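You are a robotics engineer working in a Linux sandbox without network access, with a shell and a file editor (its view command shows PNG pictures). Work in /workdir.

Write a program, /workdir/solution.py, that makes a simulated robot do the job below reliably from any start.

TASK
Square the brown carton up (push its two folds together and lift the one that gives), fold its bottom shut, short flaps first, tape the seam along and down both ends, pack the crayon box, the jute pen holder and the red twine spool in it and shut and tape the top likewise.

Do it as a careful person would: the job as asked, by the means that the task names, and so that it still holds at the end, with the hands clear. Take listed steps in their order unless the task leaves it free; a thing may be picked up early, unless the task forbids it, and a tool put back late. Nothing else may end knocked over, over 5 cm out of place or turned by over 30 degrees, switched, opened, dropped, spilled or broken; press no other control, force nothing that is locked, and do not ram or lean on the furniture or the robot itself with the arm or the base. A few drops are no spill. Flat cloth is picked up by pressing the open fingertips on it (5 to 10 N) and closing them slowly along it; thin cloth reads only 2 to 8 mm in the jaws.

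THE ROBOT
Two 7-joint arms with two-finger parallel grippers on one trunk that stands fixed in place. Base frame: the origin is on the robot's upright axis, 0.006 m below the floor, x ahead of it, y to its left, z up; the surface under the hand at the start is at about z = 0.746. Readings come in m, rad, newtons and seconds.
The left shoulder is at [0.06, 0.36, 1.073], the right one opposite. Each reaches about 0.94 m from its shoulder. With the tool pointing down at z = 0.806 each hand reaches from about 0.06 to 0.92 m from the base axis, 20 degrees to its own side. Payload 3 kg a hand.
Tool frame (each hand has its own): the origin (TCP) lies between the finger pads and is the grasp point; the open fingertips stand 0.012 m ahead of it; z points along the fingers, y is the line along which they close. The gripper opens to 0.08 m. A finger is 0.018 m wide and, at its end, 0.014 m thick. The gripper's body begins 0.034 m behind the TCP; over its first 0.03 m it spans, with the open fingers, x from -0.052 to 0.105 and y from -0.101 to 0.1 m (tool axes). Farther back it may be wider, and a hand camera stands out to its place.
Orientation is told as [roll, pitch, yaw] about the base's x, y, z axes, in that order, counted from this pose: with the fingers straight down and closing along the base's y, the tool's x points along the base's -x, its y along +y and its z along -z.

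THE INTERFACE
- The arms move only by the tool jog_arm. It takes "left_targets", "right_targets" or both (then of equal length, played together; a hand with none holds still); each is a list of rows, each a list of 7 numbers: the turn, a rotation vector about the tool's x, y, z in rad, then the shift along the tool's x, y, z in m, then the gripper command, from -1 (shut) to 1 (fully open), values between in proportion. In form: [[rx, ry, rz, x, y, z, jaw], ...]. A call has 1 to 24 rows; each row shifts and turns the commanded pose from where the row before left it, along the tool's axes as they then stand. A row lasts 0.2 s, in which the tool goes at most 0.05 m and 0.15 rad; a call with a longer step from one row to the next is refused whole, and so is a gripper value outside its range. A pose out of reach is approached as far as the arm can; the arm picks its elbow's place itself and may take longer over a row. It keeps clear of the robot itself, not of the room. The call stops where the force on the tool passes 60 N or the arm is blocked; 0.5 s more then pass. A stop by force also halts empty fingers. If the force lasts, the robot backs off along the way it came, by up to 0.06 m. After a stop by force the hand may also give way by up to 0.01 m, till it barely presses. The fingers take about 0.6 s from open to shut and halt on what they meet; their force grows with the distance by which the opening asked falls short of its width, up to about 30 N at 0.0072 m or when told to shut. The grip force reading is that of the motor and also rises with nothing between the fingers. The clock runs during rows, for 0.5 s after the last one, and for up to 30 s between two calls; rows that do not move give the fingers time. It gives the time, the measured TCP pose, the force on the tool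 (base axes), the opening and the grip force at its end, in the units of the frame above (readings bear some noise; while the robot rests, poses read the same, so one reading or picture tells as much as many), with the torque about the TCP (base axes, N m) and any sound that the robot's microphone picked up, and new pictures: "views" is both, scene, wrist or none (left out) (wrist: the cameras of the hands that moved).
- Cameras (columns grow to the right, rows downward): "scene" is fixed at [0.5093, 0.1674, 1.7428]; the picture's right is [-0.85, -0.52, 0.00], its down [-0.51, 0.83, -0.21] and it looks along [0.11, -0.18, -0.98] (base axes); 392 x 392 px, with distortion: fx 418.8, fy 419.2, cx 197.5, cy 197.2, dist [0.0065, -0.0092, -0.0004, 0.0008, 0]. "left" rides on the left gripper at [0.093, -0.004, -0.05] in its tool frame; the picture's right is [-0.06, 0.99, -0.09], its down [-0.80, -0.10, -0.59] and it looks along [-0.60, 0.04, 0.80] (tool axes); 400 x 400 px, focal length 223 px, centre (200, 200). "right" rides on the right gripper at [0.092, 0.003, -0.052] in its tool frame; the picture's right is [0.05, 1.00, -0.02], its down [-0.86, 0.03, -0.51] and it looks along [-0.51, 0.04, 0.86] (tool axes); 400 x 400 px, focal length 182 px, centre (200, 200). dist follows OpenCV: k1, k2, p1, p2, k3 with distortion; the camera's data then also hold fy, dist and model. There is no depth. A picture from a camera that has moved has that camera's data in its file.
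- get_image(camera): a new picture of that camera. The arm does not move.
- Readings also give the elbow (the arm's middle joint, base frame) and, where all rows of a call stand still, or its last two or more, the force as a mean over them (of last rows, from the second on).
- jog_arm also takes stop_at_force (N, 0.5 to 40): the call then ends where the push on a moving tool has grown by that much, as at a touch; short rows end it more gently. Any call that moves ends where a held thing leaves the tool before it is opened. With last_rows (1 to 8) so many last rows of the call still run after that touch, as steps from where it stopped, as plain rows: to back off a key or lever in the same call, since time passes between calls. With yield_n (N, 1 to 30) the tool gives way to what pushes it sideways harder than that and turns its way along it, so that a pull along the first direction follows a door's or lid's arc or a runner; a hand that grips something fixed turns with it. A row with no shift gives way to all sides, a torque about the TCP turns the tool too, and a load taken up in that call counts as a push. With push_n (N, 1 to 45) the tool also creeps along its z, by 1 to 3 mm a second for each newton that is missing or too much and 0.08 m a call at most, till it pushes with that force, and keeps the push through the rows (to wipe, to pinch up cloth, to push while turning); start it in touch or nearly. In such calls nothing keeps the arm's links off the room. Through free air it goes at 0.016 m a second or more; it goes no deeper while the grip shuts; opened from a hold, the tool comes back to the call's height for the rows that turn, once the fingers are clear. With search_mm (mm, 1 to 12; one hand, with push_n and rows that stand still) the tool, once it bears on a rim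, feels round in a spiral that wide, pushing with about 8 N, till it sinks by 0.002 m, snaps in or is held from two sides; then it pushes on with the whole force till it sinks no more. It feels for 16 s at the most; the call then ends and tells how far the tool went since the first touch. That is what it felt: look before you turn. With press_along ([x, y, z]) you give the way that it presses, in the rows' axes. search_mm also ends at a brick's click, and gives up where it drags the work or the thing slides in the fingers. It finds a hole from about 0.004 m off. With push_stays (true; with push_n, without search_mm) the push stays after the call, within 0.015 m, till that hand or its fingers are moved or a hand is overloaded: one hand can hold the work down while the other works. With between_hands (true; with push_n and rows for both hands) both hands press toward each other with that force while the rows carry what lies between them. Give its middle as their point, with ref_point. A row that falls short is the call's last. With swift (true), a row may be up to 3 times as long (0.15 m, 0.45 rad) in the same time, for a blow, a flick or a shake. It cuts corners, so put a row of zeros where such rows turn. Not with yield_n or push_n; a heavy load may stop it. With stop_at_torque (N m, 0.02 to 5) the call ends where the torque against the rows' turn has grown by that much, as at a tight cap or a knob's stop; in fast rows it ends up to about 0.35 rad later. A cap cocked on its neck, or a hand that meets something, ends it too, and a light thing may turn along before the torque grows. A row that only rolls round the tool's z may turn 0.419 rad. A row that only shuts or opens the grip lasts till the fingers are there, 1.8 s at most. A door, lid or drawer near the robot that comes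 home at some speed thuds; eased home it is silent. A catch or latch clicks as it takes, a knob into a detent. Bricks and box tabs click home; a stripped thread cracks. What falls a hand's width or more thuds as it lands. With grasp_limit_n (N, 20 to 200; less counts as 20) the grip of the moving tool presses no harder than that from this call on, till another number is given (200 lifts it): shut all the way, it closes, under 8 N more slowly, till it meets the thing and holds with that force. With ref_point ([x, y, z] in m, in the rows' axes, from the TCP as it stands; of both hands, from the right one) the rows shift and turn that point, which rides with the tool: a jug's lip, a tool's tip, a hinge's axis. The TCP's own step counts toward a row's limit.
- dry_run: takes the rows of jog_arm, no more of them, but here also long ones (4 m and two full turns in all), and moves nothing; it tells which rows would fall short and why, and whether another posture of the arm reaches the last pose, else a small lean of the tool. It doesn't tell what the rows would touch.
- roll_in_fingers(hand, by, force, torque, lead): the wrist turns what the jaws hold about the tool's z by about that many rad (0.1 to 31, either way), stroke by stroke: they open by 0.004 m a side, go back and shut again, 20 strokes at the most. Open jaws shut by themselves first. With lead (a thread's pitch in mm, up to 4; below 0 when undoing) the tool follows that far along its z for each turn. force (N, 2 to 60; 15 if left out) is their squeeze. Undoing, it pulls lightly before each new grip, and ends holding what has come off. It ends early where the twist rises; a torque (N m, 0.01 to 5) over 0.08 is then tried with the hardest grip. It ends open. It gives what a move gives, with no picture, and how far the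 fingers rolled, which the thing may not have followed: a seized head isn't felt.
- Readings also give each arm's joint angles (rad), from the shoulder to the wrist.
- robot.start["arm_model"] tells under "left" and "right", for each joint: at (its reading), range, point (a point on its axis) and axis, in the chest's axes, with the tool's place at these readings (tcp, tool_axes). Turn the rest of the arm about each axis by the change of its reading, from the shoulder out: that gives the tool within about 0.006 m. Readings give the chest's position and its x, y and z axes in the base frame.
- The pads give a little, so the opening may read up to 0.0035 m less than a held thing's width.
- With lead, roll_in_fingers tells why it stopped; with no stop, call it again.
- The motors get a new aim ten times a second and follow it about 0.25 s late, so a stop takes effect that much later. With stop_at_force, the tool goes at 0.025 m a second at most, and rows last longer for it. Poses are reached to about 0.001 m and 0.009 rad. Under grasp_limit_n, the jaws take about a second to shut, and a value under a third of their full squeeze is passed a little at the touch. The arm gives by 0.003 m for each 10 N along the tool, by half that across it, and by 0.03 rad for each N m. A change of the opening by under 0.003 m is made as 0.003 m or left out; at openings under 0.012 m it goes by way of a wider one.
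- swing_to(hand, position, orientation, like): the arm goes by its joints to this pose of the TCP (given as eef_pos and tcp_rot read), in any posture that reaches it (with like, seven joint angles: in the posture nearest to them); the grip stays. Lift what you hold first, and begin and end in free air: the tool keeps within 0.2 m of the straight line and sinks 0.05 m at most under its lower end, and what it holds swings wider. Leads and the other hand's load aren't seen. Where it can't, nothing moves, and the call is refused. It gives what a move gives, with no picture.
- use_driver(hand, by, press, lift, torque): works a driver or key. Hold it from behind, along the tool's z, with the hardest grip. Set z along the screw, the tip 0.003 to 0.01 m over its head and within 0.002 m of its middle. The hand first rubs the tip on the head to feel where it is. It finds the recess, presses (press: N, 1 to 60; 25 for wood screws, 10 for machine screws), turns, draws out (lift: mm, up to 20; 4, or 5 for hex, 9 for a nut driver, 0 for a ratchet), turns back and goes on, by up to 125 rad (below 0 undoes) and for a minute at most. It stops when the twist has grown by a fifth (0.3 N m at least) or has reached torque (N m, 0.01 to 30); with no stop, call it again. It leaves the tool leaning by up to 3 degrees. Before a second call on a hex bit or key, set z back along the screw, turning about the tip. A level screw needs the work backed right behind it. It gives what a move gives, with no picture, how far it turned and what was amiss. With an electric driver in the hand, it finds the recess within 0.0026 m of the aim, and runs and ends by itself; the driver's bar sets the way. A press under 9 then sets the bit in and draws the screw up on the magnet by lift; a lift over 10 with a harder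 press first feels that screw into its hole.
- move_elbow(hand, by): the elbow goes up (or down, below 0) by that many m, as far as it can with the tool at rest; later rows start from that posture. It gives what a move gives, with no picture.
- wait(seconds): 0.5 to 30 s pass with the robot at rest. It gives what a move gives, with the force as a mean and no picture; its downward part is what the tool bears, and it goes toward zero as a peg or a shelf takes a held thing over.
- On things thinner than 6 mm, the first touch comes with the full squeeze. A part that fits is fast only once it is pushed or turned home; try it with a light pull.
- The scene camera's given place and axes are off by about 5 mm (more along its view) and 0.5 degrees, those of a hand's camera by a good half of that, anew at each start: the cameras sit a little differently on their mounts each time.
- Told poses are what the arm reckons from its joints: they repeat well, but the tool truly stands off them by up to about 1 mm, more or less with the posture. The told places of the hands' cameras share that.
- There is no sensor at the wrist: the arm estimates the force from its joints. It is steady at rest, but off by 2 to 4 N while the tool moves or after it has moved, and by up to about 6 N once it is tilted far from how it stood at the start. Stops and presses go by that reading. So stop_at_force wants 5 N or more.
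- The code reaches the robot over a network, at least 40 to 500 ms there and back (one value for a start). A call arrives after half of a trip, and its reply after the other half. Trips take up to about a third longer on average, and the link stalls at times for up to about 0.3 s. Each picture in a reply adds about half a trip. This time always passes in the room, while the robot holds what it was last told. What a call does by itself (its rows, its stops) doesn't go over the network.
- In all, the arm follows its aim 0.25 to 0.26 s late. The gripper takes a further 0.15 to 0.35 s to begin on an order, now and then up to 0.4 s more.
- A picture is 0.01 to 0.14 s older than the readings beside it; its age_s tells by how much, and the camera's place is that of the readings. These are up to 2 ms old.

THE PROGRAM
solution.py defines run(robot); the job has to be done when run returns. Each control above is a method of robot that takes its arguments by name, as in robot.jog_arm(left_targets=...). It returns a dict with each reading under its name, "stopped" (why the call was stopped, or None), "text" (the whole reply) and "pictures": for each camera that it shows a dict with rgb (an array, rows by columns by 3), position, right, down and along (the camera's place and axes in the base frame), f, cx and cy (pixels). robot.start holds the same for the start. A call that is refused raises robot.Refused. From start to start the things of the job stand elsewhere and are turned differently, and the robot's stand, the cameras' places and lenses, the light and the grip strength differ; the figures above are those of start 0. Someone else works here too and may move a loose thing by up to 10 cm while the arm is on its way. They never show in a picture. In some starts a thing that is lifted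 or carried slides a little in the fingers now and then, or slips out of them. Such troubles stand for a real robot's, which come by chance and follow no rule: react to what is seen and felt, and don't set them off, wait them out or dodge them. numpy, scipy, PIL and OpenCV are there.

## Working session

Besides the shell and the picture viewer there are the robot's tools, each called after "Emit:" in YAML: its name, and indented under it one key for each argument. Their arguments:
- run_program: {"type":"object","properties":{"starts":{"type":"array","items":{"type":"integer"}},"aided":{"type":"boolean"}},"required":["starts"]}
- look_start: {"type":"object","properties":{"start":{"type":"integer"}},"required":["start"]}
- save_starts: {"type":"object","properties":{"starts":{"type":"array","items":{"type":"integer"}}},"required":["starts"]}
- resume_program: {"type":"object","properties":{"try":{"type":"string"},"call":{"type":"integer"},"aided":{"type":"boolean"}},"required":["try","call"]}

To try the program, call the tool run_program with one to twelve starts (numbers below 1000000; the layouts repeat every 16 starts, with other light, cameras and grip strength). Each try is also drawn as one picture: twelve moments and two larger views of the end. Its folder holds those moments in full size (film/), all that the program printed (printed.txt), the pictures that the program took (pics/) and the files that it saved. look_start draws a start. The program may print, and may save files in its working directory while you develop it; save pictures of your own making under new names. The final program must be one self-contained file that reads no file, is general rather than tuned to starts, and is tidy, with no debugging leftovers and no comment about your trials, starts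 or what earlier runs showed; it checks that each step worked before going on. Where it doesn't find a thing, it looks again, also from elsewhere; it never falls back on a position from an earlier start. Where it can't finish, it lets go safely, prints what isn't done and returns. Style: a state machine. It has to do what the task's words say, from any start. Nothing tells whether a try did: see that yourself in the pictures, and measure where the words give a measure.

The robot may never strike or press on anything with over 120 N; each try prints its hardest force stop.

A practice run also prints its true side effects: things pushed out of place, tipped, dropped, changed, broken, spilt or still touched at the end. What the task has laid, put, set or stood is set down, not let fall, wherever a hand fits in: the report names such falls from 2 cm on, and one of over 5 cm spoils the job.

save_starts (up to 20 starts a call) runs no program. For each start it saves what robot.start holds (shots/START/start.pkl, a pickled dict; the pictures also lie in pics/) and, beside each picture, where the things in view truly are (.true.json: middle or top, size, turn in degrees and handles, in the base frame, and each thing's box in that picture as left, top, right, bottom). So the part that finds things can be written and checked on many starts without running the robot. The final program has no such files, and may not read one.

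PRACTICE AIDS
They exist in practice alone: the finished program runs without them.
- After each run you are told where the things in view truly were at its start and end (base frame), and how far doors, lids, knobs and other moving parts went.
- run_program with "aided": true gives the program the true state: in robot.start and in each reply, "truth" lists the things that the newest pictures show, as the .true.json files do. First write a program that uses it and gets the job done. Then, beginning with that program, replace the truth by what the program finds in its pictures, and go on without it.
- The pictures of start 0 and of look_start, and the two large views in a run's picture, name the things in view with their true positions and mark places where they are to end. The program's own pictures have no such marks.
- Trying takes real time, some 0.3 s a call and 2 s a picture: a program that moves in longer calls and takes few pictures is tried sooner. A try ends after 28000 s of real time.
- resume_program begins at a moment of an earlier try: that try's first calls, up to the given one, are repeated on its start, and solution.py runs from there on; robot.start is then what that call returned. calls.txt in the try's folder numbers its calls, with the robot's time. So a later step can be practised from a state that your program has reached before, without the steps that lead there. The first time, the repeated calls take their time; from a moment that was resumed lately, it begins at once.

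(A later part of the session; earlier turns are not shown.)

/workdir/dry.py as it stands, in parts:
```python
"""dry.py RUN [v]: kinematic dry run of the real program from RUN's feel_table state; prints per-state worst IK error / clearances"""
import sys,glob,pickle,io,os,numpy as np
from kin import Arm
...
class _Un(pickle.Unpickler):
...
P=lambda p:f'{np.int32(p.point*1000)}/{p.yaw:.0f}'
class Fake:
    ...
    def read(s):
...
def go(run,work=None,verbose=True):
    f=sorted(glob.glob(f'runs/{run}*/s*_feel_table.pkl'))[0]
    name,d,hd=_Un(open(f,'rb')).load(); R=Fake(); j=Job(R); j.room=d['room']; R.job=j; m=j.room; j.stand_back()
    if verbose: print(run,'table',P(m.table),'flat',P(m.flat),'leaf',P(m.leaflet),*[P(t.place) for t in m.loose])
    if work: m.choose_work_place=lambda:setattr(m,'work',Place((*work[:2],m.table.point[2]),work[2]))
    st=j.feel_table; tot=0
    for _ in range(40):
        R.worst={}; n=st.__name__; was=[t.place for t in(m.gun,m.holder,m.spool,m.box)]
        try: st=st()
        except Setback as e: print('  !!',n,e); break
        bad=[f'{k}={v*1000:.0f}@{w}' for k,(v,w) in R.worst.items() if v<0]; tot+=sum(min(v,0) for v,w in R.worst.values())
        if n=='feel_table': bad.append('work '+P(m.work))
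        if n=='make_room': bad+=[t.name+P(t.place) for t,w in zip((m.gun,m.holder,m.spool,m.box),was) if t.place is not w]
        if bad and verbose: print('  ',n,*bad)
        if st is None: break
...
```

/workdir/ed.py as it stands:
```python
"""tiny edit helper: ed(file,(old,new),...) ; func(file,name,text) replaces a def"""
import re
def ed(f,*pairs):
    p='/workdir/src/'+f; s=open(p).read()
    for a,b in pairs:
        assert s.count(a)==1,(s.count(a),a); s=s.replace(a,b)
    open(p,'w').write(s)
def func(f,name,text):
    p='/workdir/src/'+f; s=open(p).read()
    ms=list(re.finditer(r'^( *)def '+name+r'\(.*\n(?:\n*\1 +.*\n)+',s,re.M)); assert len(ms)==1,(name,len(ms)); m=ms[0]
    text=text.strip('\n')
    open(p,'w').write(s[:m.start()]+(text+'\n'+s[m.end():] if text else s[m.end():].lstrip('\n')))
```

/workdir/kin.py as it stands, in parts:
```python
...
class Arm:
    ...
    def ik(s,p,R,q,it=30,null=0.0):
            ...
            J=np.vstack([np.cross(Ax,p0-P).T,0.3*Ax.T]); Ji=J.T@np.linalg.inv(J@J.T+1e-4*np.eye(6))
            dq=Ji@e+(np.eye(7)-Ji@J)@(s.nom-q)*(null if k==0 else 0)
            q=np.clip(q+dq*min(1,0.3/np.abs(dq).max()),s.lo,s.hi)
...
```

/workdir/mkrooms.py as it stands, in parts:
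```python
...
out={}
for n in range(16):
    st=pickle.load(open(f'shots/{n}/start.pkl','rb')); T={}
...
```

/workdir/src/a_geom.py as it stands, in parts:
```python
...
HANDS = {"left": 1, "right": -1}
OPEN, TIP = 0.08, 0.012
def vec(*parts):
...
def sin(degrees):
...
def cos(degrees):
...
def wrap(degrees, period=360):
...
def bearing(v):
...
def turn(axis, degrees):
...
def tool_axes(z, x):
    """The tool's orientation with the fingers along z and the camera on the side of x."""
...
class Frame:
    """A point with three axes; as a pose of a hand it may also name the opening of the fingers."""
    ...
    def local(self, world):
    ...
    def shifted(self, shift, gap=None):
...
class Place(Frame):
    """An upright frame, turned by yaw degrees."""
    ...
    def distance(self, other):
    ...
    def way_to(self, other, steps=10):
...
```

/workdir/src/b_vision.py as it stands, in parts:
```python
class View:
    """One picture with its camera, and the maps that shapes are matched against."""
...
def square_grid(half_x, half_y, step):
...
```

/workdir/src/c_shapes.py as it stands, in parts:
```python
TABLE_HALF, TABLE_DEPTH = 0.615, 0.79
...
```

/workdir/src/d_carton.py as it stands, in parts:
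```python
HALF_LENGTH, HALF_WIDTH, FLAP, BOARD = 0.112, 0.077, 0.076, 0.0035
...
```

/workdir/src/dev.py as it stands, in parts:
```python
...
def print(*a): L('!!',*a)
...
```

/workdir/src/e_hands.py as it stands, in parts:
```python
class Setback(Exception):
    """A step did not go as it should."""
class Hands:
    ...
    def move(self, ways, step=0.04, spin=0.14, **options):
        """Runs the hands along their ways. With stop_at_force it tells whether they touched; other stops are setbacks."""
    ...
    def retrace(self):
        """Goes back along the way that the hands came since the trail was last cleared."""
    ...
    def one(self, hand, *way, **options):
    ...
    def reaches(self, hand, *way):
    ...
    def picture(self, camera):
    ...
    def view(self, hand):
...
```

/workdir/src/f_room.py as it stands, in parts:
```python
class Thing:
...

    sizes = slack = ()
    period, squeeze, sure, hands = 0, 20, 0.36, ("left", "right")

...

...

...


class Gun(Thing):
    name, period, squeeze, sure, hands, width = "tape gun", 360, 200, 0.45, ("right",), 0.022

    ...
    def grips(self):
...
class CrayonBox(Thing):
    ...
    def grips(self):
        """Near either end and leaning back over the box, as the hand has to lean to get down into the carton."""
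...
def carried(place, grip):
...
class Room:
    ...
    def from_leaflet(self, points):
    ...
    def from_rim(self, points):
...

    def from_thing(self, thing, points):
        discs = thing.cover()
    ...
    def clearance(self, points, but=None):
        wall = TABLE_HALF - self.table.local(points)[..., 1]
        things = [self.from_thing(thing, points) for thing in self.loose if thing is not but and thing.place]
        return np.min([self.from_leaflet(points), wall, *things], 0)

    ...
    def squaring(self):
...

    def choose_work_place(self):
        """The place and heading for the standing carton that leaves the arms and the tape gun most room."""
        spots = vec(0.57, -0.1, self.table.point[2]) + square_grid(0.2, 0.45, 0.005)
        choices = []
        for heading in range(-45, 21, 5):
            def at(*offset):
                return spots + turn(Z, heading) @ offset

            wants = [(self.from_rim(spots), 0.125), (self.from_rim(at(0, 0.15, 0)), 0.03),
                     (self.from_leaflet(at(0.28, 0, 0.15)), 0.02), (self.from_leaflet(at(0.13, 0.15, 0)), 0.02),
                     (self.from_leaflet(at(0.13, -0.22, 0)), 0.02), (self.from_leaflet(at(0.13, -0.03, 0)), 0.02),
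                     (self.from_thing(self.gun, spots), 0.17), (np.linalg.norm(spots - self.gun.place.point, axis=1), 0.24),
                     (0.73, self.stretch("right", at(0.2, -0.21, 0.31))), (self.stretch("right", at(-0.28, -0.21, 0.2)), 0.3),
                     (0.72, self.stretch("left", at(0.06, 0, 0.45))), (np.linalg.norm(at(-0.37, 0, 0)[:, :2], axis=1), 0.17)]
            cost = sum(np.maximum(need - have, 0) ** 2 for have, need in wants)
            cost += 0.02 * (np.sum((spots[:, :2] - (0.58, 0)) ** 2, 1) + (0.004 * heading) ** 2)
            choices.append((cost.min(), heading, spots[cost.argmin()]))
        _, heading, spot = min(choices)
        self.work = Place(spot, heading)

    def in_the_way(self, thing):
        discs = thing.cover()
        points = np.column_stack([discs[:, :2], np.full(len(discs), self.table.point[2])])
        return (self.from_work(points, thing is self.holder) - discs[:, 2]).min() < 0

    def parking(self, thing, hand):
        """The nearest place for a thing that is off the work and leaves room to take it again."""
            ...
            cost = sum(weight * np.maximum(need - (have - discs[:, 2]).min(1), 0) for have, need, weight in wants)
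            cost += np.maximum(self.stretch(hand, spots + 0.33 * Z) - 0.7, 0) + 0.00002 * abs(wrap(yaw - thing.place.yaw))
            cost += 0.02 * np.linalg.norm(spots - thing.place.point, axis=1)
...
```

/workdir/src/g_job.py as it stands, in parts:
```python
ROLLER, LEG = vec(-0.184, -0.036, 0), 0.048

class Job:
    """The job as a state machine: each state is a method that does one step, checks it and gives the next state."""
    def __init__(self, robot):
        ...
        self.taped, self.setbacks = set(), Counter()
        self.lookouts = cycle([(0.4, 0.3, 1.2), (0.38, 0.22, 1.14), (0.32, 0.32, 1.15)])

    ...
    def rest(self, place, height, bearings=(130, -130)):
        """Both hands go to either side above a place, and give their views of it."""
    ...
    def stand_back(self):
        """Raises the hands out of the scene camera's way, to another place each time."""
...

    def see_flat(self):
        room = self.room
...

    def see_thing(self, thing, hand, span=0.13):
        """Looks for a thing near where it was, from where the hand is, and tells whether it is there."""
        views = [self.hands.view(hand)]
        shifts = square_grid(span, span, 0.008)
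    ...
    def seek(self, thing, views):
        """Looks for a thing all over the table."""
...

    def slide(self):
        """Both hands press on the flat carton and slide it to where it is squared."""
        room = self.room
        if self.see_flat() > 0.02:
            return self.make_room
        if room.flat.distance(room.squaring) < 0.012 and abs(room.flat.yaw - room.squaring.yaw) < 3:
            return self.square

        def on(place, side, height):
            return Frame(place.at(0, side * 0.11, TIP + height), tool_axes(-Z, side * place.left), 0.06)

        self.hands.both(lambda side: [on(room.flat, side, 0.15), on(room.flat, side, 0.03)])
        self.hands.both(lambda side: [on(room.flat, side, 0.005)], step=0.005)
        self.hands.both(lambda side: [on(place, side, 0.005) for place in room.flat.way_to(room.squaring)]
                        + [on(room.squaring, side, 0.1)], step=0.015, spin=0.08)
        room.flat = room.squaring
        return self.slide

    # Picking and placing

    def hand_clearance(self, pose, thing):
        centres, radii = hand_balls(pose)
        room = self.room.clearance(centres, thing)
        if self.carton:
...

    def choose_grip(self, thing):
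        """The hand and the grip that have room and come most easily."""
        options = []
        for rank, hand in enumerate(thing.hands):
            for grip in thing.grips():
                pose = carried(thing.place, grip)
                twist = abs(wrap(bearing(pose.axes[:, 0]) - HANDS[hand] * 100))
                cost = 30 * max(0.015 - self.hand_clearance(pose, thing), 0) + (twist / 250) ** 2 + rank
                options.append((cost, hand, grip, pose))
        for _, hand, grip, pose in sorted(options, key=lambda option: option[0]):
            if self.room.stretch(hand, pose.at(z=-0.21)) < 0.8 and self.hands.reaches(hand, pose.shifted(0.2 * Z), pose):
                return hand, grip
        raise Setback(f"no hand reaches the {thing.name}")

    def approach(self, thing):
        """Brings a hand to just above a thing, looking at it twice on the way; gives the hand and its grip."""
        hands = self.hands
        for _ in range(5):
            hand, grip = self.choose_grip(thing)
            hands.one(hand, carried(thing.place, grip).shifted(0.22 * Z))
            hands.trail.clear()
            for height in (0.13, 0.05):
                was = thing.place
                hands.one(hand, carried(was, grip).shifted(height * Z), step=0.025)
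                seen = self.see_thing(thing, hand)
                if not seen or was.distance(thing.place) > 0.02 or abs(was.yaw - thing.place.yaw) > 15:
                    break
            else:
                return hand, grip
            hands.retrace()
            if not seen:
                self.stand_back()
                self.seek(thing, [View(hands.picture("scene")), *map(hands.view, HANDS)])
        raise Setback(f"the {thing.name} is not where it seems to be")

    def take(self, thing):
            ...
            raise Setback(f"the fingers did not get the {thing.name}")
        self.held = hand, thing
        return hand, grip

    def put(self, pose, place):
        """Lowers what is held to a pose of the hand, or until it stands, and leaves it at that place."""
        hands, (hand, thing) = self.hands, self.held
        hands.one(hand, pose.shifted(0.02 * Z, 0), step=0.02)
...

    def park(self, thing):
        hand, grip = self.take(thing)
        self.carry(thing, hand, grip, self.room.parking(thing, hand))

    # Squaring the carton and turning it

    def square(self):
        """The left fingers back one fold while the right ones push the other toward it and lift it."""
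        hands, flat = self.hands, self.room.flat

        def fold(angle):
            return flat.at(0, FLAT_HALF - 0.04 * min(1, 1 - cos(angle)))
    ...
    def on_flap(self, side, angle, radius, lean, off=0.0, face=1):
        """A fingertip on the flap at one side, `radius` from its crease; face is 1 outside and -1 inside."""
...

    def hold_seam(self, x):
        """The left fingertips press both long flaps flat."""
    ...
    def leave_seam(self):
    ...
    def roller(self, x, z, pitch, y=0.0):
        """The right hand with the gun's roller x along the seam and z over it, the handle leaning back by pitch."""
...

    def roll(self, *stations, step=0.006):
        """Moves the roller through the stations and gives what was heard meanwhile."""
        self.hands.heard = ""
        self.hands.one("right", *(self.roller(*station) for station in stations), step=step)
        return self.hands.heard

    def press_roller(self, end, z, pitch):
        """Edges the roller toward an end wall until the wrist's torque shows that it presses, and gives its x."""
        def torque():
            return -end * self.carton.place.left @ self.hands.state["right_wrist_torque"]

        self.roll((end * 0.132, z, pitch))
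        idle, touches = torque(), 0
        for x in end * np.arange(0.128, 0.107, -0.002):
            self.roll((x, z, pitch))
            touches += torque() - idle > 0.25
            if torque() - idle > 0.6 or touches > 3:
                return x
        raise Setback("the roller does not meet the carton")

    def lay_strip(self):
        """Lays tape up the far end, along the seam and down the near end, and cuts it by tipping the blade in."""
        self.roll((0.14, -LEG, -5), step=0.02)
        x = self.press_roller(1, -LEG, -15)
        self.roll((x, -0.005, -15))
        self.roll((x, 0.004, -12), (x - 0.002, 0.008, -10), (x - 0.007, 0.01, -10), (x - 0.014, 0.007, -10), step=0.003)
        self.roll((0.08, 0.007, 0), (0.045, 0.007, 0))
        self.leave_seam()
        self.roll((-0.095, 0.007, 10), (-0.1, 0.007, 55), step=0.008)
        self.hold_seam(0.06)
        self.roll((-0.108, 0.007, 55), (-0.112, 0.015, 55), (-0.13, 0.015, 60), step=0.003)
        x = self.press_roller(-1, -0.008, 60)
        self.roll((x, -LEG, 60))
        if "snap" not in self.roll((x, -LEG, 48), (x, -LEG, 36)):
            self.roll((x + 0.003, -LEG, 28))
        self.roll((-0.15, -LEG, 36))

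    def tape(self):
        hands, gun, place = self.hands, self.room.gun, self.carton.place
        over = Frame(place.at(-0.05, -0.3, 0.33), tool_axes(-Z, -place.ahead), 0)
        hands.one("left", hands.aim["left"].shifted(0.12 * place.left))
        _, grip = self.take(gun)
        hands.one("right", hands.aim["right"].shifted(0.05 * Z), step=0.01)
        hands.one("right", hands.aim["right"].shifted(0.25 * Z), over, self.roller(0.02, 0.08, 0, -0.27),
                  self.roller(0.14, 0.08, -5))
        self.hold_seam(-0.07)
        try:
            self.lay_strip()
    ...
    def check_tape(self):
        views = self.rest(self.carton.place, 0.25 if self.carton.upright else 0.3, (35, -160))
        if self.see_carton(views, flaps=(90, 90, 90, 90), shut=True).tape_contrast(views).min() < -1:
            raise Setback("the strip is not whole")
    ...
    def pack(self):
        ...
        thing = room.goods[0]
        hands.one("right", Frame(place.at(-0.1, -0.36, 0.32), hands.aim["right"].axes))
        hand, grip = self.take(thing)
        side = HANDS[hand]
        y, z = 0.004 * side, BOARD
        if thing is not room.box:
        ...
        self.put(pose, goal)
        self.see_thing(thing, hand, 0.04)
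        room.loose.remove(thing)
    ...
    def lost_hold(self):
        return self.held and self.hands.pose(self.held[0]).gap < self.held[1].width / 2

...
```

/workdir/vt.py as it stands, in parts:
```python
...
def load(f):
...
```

```bash
cd /workdir && python3 - <<'E'
from ed import *
ed('g_job.py',("cycle([(0.4, 0.3, 1.2), (0.38, 0.22, 1.14), (0.32, 0.32, 1.15)])","cycle([(0.36, 0.27, 1.2), (0.4, 0.22, 1.14), (0.32, 0.32, 1.15)])"),
("ROLLER, LEG = vec(-0.184, -0.036, 0), 0.048","ROLLER, LEG, FAR_PITCH, NEAR_PITCH = vec(-0.184, -0.036, 0), 0.048, -33, 60"))
func('g_job.py','slide','''    def slide(self):
        """The hands that reach the flat carton press on it and slide it to where it is squared."""
        room = self.room
        if self.see_flat() > 0.02:
            return self.make_room
        if room.flat.distance(room.squaring) < 0.012 and abs(room.flat.yaw - room.squaring.yaw) < 3:
            return self.square
        stretch = {hand: room.stretch(hand, room.flat.at(0, side * 0.11, 0.22)) for hand, side in HANDS.items()}
        used = list(HANDS) if max(stretch.values()) < 0.77 else [min(HANDS, key=stretch.get)]

        def on(*stations):
            return {hand: [Frame(place.at(0, HANDS[hand] * 0.11 * (len(used) - 1), TIP + height),
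                                 tool_axes(-Z, HANDS[hand] * place.left), 0.07) for place, height in stations] for hand in used}

        if len(used) == 1:
            self.stand_back()
        self.hands.move(on((room.flat, 0.15), (room.flat, 0.03)))
        self.hands.move(on((room.flat, 0.005)), step=0.005)
        self.hands.move(on(*((place, 0.005) for place in room.flat.way_to(room.squaring)), (room.squaring, 0.1)),
                        step=0.015, spin=0.08)
        room.flat = room.squaring
        return self.slide
''')
func('g_job.py','choose_grip','''    def choose_grip(self, thing):
        """The grip that has room and comes most easily to the thing's hand."""
        def cost(grip):
            pose = carried(thing.place, grip)
            twist = abs(wrap(bearing(pose.axes[:, 0]) - HANDS[thing.hand] * 100))
            return 30 * max(0.015 - self.hand_clearance(pose, thing), 0) + (twist / 250) ** 2

        for grip in sorted(thing.grips(), key=cost):
            pose = carried(thing.place, grip)
            if self.room.stretch(thing.hand, pose.at(z=-0.21)) < 0.8 and self.hands.reaches(thing.hand, pose.shifted(0.2 * Z), pose):
                return grip
        raise Setback(f"the {thing.name} is out of reach")
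''')
func('g_job.py','approach','''    def approach(self, thing):
        """Brings the hand to just above a thing, looking at it twice on the way, and gives the grip."""
        hands = self.hands
        for _ in range(5):
            grip = self.choose_grip(thing)
            hands.one(thing.hand, carried(thing.place, grip).shifted(0.22 * Z))
            hands.trail.clear()
            for height in (0.13, 0.05):
                was = thing.place
                hands.one(thing.hand, carried(was, grip).shifted(height * Z), step=0.025)
                seen = self.see_thing(thing)
                if not seen or was.distance(thing.place) > 0.02 or abs(was.yaw - thing.place.yaw) > 15:
                    break
            else:
                return grip
            hands.retrace()
            if not seen:
                self.stand_back()
                self.seek(thing, [View(hands.picture("scene")), *map(hands.view, HANDS)])
        raise Setback(f"the {thing.name} is not where it seems to be")
''')
ed('g_job.py',('''    def see_thing(self, thing, hand, span=0.13):
        """Looks for a thing near where it was, from where the hand is, and tells whether it is there."""
        views = [self.hands.view(hand)]''','''    def see_thing(self, thing, span=0.13):
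        """Looks for a thing near where it was, from where its hand is, and tells whether it is there."""
        views = [self.hands.view(thing.hand)]'''),
('''        hands = self.hands
        hand, grip = self.approach(thing)
''','''        hands, hand, grip = self.hands, thing.hand, self.approach(thing)
'''),
('''        self.held = hand, thing
        return hand, grip''','''        self.held = thing
        return grip'''),
("hands, (hand, thing) = self.hands, self.held","hands, thing, hand = self.hands, self.held, self.held.hand"),
("_, grip = self.take(gun)","grip = self.take(gun)"),
("self.hands.pose(self.held[0]).gap < self.held[1].width / 2","self.hands.pose(self.held.hand).gap < self.held.width / 2"),
('''        hands.one("right", Frame(place.at(-0.1, -0.36, 0.32), hands.aim["right"].axes))
        hand, grip = self.take(thing)
        side = HANDS[hand]
''','''        hand, side = thing.hand, HANDS[thing.hand]
        self.make_way(hand)
        grip = self.take(thing)
'''),("self.see_thing(thing, hand, 0.04)","self.see_thing(thing, 0.04)"),
('''    def see_flat(self):''','''    def make_way(self, hand):
        """Takes the other hand out of this one's way."""
        other, side = next(pair for pair in HANDS.items() if pair[0] != hand)
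        self.hands.one(other, Frame((0.36, side * 0.3, 1.08), self.hands.aim[other].axes))

    def see_flat(self):'''))
func('g_job.py','carry','')
func('g_job.py','park','''    def park(self, thing):
        """Carries a thing out of the way, as low as the others allow, and sets it down."""
        self.make_way(thing.hand)
        grip = self.take(thing)
        way = [thing.place, *thing.place.way_to(self.room.parking(thing))]
        low = all(self.hand_clearance(carried(step, grip), thing) > 0
                  and self.room.clearance(step.point, thing) > 0.05 for step in way) and thing is not self.room.gun
        lift = (0.02 if low else 0.085) * Z
        self.hands.one(thing.hand, *(carried(step, grip).shifted(lift, 0) for step in way), step=0.025)
        self.put(carried(way[-1], grip), way[-1])
''')
func('g_job.py','hold_seam','''    def hold_seam(self, pose):
        """The left fingertips press both long flaps flat."""
        self.hands.one("left", pose.shifted(0.12 * Z + 0.12 * self.carton.place.left), pose.shifted(0.07 * Z))
        self.hands.one("left", pose, step=0.006)
''')
func('g_job.py','roll','''    def roll(self, *stations, step=0.006):
        """Moves the roller through the stations and gives what was heard meanwhile."""
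        self.hands.heard = ""
        self.hands.one("right", *(self.roller(*station) for station in stations), step=step)
        if self.hands.pose("right").gap > self.held.width + 0.004:
            raise Setback("the tape gun has twisted in the fingers")
        return self.hands.heard
''')
func('g_job.py','press_roller','''    def press_roller(self, end, z, pitch):
        """Edges the roller toward an end wall until the wrist's torque shows that it presses firmly, and gives its x."""
        lever = -ROLLER @ (cos(pitch), sin(pitch), 0)

        def push_at(x):
            self.roll((end * x, z, pitch))
            return -end * self.carton.place.left @ self.hands.state["right_wrist_torque"] / lever

        x, touches, idle = 0.13, 0, push_at(0.132)
        while x > 0.107:
            x -= 0.001 if touches else 0.002
            push = push_at(x) - idle
            touches += push > 2
            if push > 5.5 or touches > 7:
                return end * x
        raise Setback("the roller does not meet the carton")
''')
func('g_job.py','lay_strip','''    def lay_strip(self):
        """Lays tape up the far end, along the seam and down the near end, and cuts it by tipping the blade in.

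        The roller passes clear of the two edges, as it would catch on them."""
        place = self.carton.place
        self.hold_seam(Frame(place.at(-0.07, 0, self.carton.top + 0.002), tool_axes(-Z, -place.ahead), OPEN))
        self.roll((0.138, -LEG, FAR_PITCH + 10), step=0.02)
        x = self.press_roller(1, -LEG, FAR_PITCH)
        if not any("rip" in self.roll((x - more, -LEG, FAR_PITCH), (x - more, -0.02, FAR_PITCH)) for more in (0, 0.002, 0.005)):
            raise Setback("the tape does not stick")
        self.hands.one("right", self.hands.aim["right"].shifted(0.015 * Z), step=0.006)
        self.roll((x + 0.004, 0, FAR_PITCH), (x + 0.002, 0.018, -20), (x - 0.017, 0.018, -15), (x - 0.018, 0.007, -15), step=0.004)
        self.roll((0.08, 0.007, 0), (0.045, 0.007, 0))
        self.leave_seam()
        self.roll((-0.095, 0.007, 10), (-0.1, 0.007, 55), step=0.008)
        self.hold_seam(self.on_flap(1, 90, FLAP, 30, -0.008).shifted(0.04 * place.ahead))
        self.roll((-0.108, 0.007, 55), (-0.112, 0.015, 55), (-0.13, 0.015, NEAR_PITCH), step=0.003)
        x = self.press_roller(-1, -0.008, NEAR_PITCH)
        self.roll((x, -LEG, NEAR_PITCH))
        if "snap" not in self.roll((x, -LEG, 48), (x, -LEG, 36)):
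            self.roll((x + 0.003, -LEG, 28))
        self.roll((-0.15, -LEG, 36))
''')
ed('g_job.py',("        self.hold_seam(-0.07)\n",""),
("""        views = self.rest(self.carton.place, 0.25 if self.carton.upright else 0.3, (35, -160))
""","""        place, top = self.carton.place, self.carton.top
        views = self.rest(place, top + 0.13, (160, -35)) + self.rest(place, top + 0.22)
"""),("min() < -1:","min() < 0.03:"))
ed('f_room.py',('''period, squeeze, sure, hands = 0, 20, 0.36, ("left", "right")''','''period, squeeze, sure, hand = 0, 20, 0.36, "left"'''),
('''sure, hands, width = "tape gun", 360, 200, 0.45, ("right",), 0.022''','''sure, hand, width = "tape gun", 360, 200, 0.45, "right", 0.022'''),
("def parking(self, thing, hand):","def parking(self, thing):"),("self.stretch(hand, spots + 0.33 * Z)","self.stretch(thing.hand, spots + 0.33 * Z)"),
('''    def from_thing(self''','''    def from_wall(self, points):
        return TABLE_HALF - self.table.local(points)[..., 1]

    def from_thing(self'''),('''        wall = TABLE_HALF - self.table.local(points)[..., 1]
''',''),("self.from_leaflet(points), wall, *things","self.from_leaflet(points), self.from_wall(points), *things"))
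func('f_room.py','choose_work_place','''    def choose_work_place(self):
        """The place and heading for the standing carton that leaves the arms and the tape gun most room."""
        spots = vec(0.57, -0.1, self.table.point[2]) + square_grid(0.2, 0.45, 0.005)
        choices = []
        for heading in range(-30, 21, 2):
            def at(*offset):
                return spots + turn(Z, heading) @ offset

            wants = [(self.from_rim(spots), 0.125), (self.from_rim(at(0, 0.15, 0)), 0.02), (self.from_rim(at(0, -0.22, 0)), 0.02),
                     *((self.from_leaflet(at(*point)), 0.02) for point in
                       [(0.35, -0.034, 0.145), (0.35, -0.11, 0.145), (0.32, -0.29, 0.17),
                        (0.13, 0.15, 0), (0.13, -0.03, 0), (0.13, -0.22, 0), (0.09, -0.45, 0.07)]),
                     (self.from_wall(at(0.05, 0.45, 0)), 0), (self.from_thing(self.gun, spots), 0.17),
                     (np.linalg.norm(spots - self.gun.place.point, axis=1), 0.24),
                     (0.75, self.stretch("right", at(0.262, -0.21, 0.32))), (self.stretch("right", at(-0.28, -0.21, 0.2)), 0.3),
                     (0.76, self.stretch("left", at(-0.07, 0, 0.45))), (np.linalg.norm(at(-0.37, 0, 0)[:, :2], axis=1), 0.17)]
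            cost = sum(np.maximum(need - have, 0) ** 2 for have, need in wants)
            cost += 0.005 * (np.sum((spots[:, :2] - (0.58, 0)) ** 2, 1) + (0.004 * heading) ** 2)
            choices.append((cost.min(), heading, spots[cost.argmin()]))
        _, heading, spot = min(choices)
        self.work = Place(spot, heading)
        for thing in self.goods:
            thing.hand = "left" if self.stretch("left", self.work.at(z=0.33)) < 0.74 else "right"
''')
s=open('kin.py').read()
s=s.replace("""            dq=Ji@e+""","""            d0=Ji@e; sat=((q<=s.lo+1e-6)&(d0<0))|((q>=s.hi-1e-6)&(d0>0))
            if sat.any(): J[:,sat]=0; Ji=J.T@np.linalg.inv(J@J.T+1e-4*np.eye(6))
            dq=Ji@e+""");open('kin.py','w').write(s)
s=open('dry.py').read()
s=s.replace("import sys,glob","import warnings;warnings.simplefilter('ignore')\nimport sys,glob")
s=s.replace("""    f=sorted(glob.glob(f'runs/{run}*/s*_feel_table.pkl'))[0]
    name,d,hd=_Un(open(f,'rb')).load(); R=Fake(); j=Job(R); j.room=d['room'];""","""    f=sorted(x for x in glob.glob('runs/*/s0[01]*_feel_table.pkl') if int(x.split('start')[1].split('/')[0])%16==int(run) and x[5:8]>='049')
    R=Fake(); j=Job(R)
    if f: j.room=_Un(open(f[-1],'rb')).load()[1]['room']
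    else:
        for k,(p,y) in pickle.load(open('rooms.pkl','rb'))[int(run)].items():
            if k in('flat','table','leaflet'): setattr(j.room,k,Place(p,y))
            else: getattr(j.room,k).place=Place(p,y)
   """).replace("for _ in range(40):","for _ in range(30):").replace("t.name+P(t.place)","t.name.split()[1]+P(t.place)").replace("if verbose: print(run,","print('#',run)\n    if 0: print(run,").replace("print('  ',n,*bad)","print('  ',n,*bad,end=';')").replace("print('#',run)","print('\\n#',run,end='')")
open('dry.py','w').write(s)
s=open('mkrooms.py').read().replace("range(16)","(0,9,11,13)");open('mkrooms.py','w').write(s)
E
python3 mkrooms.py >/dev/null; cat > dryall.sh <<'E'
cd /workdir; for n in ${@:-$(seq 0 15)}; do (OMP_NUM_THREADS=1 python3 dry.py $n > /tmp/dry$n.txt 2>&1) & done; wait; for n in ${@:-$(seq 0 15)}; do cat /tmp/dry$n.txt; done | sed 's/  */ /g; s/make_room //g; s/feel_table //' | cut -c1-700
E
time bash dryall.sh
```

```text
# 0 work [559 4 746]/-6; gun[ 544 -392 746]/-20; holder[491 271 746]/66; spool[616 355 746]/-64; box[746 272 746]/90; turn_along rbody=-11@swivel:11 rq7=-5@swivel:8; !! tape the tape does not stick

# 1 work [549 15 750]/-8; gun[ 536 -363 750]/-30; turn_along rbody=-29@swivel:11 rq7=-5@swivel:8; !! tape the tape does not stick

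# 2 work [549 9 734]/-4; holder[470 270 734]/-5; spool[613 347 734]/-5; box[742 275 734]/45; turn_along rbody=-6@swivel:11 rq7=-5@swivel:8; !! tape the tape does not stick

# 3 work [580 9 734]/-10; gun[ 724 -338 734]/-30; turn_along rbody=-20@swivel:8 rq7=-5@swivel:8; !! tape the tape does not stick

# 4 work [585 0 726]/-12; holder[506 278 726]/2; box[759 345 726]/-90; turn_along rbody=-25@swivel:8 rq7=-5@swivel:8; !! tape the tape does not stick

# 5 work [549 0 742]/-10; holder[472 274 742]/-3; box[741 260 742]/-120; turn_along rbody=-30@swivel:11 rq7=-5@swivel:8; !! tape the tape does not stick

# 6 work [510 24 730]/-10; gun[ 503 -346 730]/-20; square lbody=-3@rest:4; turn_along rbody=-50@swivel:11 rq7=-5@swivel:8; !! tape the tape does not stick

# 7 work [529 -10 734]/-16; gun[ 522 -377 734]/-0; box[678 346 734]/75; turn_along rbody=-60@swivel:11 rq7=-5@swivel:8; !! tape the tape does not stick

# 8 work [ 559 -255 730]/0; lwall=-10@make_way:3 holder[ 746 -240 730]/-39; lwall=-10@make_way:3 spool[ 267 -644 730]/-39; lwall=-10@make_way:3 rq7=-5@park:8 box[ 760 -367 730]/60; slide rIK=-548@slide:18 lwall=-1@stand_back:3 rq2=-5@rest:4 rq7=-5@rest:4; slide rIK=-420@rest:4 rq2=-5@rest:4; square rIK=-531@square:24 rq2=-5@square:23; stand_up rIK=-889@roll_over:16 lwall=-59@rest:4 rq2=-5@roll_over:14 rq6=-5@roll_over:16 rq5=-5@roll_over:16 rq1=-5@rest:4; fold_short rIK=-248@rest:4 rq5=-5@fold_short:15 rq1=-5@rest:4; turn_along rIK=-248@rest:4 rq1=-5@swivel:8 rq3=-5@swivel:8 rq5=-5@swivel:8; fold_long rIK=-368@fold_long:11 arms=-31@fold_long:11 rq1=-5@fold_long:6 rq5=-5@fold_long:6; !! tape 

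# 9 work [475 15 741]/-18; gun[ 479 -482 741]/60; holder[457 287 741]/162; spool[583 351 741]/-13; box[709 235 741]/-180; turn_along rbody=-102@swivel:8 rq7=-5@swivel:8; !! tape the tape does not stick

# 10 work [554 15 738]/-16; gun[ 682 -299 738]/-10; turn_along rbody=-77@swivel:11 rq7=-5@swivel:8; !! tape the tape does not stick

# 11 work [559 0 739]/-6; gun[ 702 -372 739]/50; holder[606 447 739]/32; turn_along rbody=-11@swivel:11 rq7=-5@swivel:8; !! tape the tape does not stick

# 12 work [629 0 738]/-20; box[756 354 738]/60; turn_along rbody=-52@swivel:8 rq7=-5@swivel:8; !! tape the tape does not stick

# 13 work [590 0 744]/-12; holder[567 343 744]/104; spool[701 330 744]/102; turn_along rbody=-23@swivel:8 rq7=-5@swivel:8; !! tape the tape does not stick

# 14 work [524 30 738]/-6; gun[ 572 -358 738]/10; square lbody=-7@rest:4; turn_along rbody=-30@swivel:11 rq7=-5@swivel:8; !! tape the tape does not stick

# 15 work [590 0 726]/-12; gun[ 666 -359 726]/0; spool[553 272 726]/-1; turn_along rbody=-22@swivel:8 rq7=-5@swivel:8; !! tape the tape does not stick
real	0m23.835s
user	0m42.818s
sys	0m1.311s
```

```bash
cd /workdir && ls && wc -l src/*.py
```

```text
build.py
dry.py
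dryall.sh
e1.py
e_data.py
e_flip.py
e_flip0.py
e_long.py
e_long0.py
e_pack.py
e_short.py
e_spread.py
e_square.py
e_stand.py
e_tape1.py
e_tape2.py
e_tape3.py
ed.py
endv.py
fake.py
geo.py
h0.pkl
h1.pkl
h2.pkl
kin.py
l0.pkl
l0.png
last.sh
lay.py
lg.sh
lib0.py
lib1.py
log.txt
mkrooms.py
mont.py
montr.py
pics
pv.py
r0.pkl
r0.png
rooms.pkl
runs
s0.pkl
s0.png
s1.pkl
s1.png
s2.pkl
s2.png
shots
sm.sh
snd.py
solution.py
src
start0
state.pkl
t.py
t2.py
tr.py
tv.py
v
vt.py
x.py
   92 src/a_geom.py
  150 src/b_vision.py
   67 src/c_shapes.py
  100 src/d_carton.py
   82 src/dev.py
  127 src/e_hands.py
  200 src/f_room.py
  599 src/g_job.py
 1417 total
```

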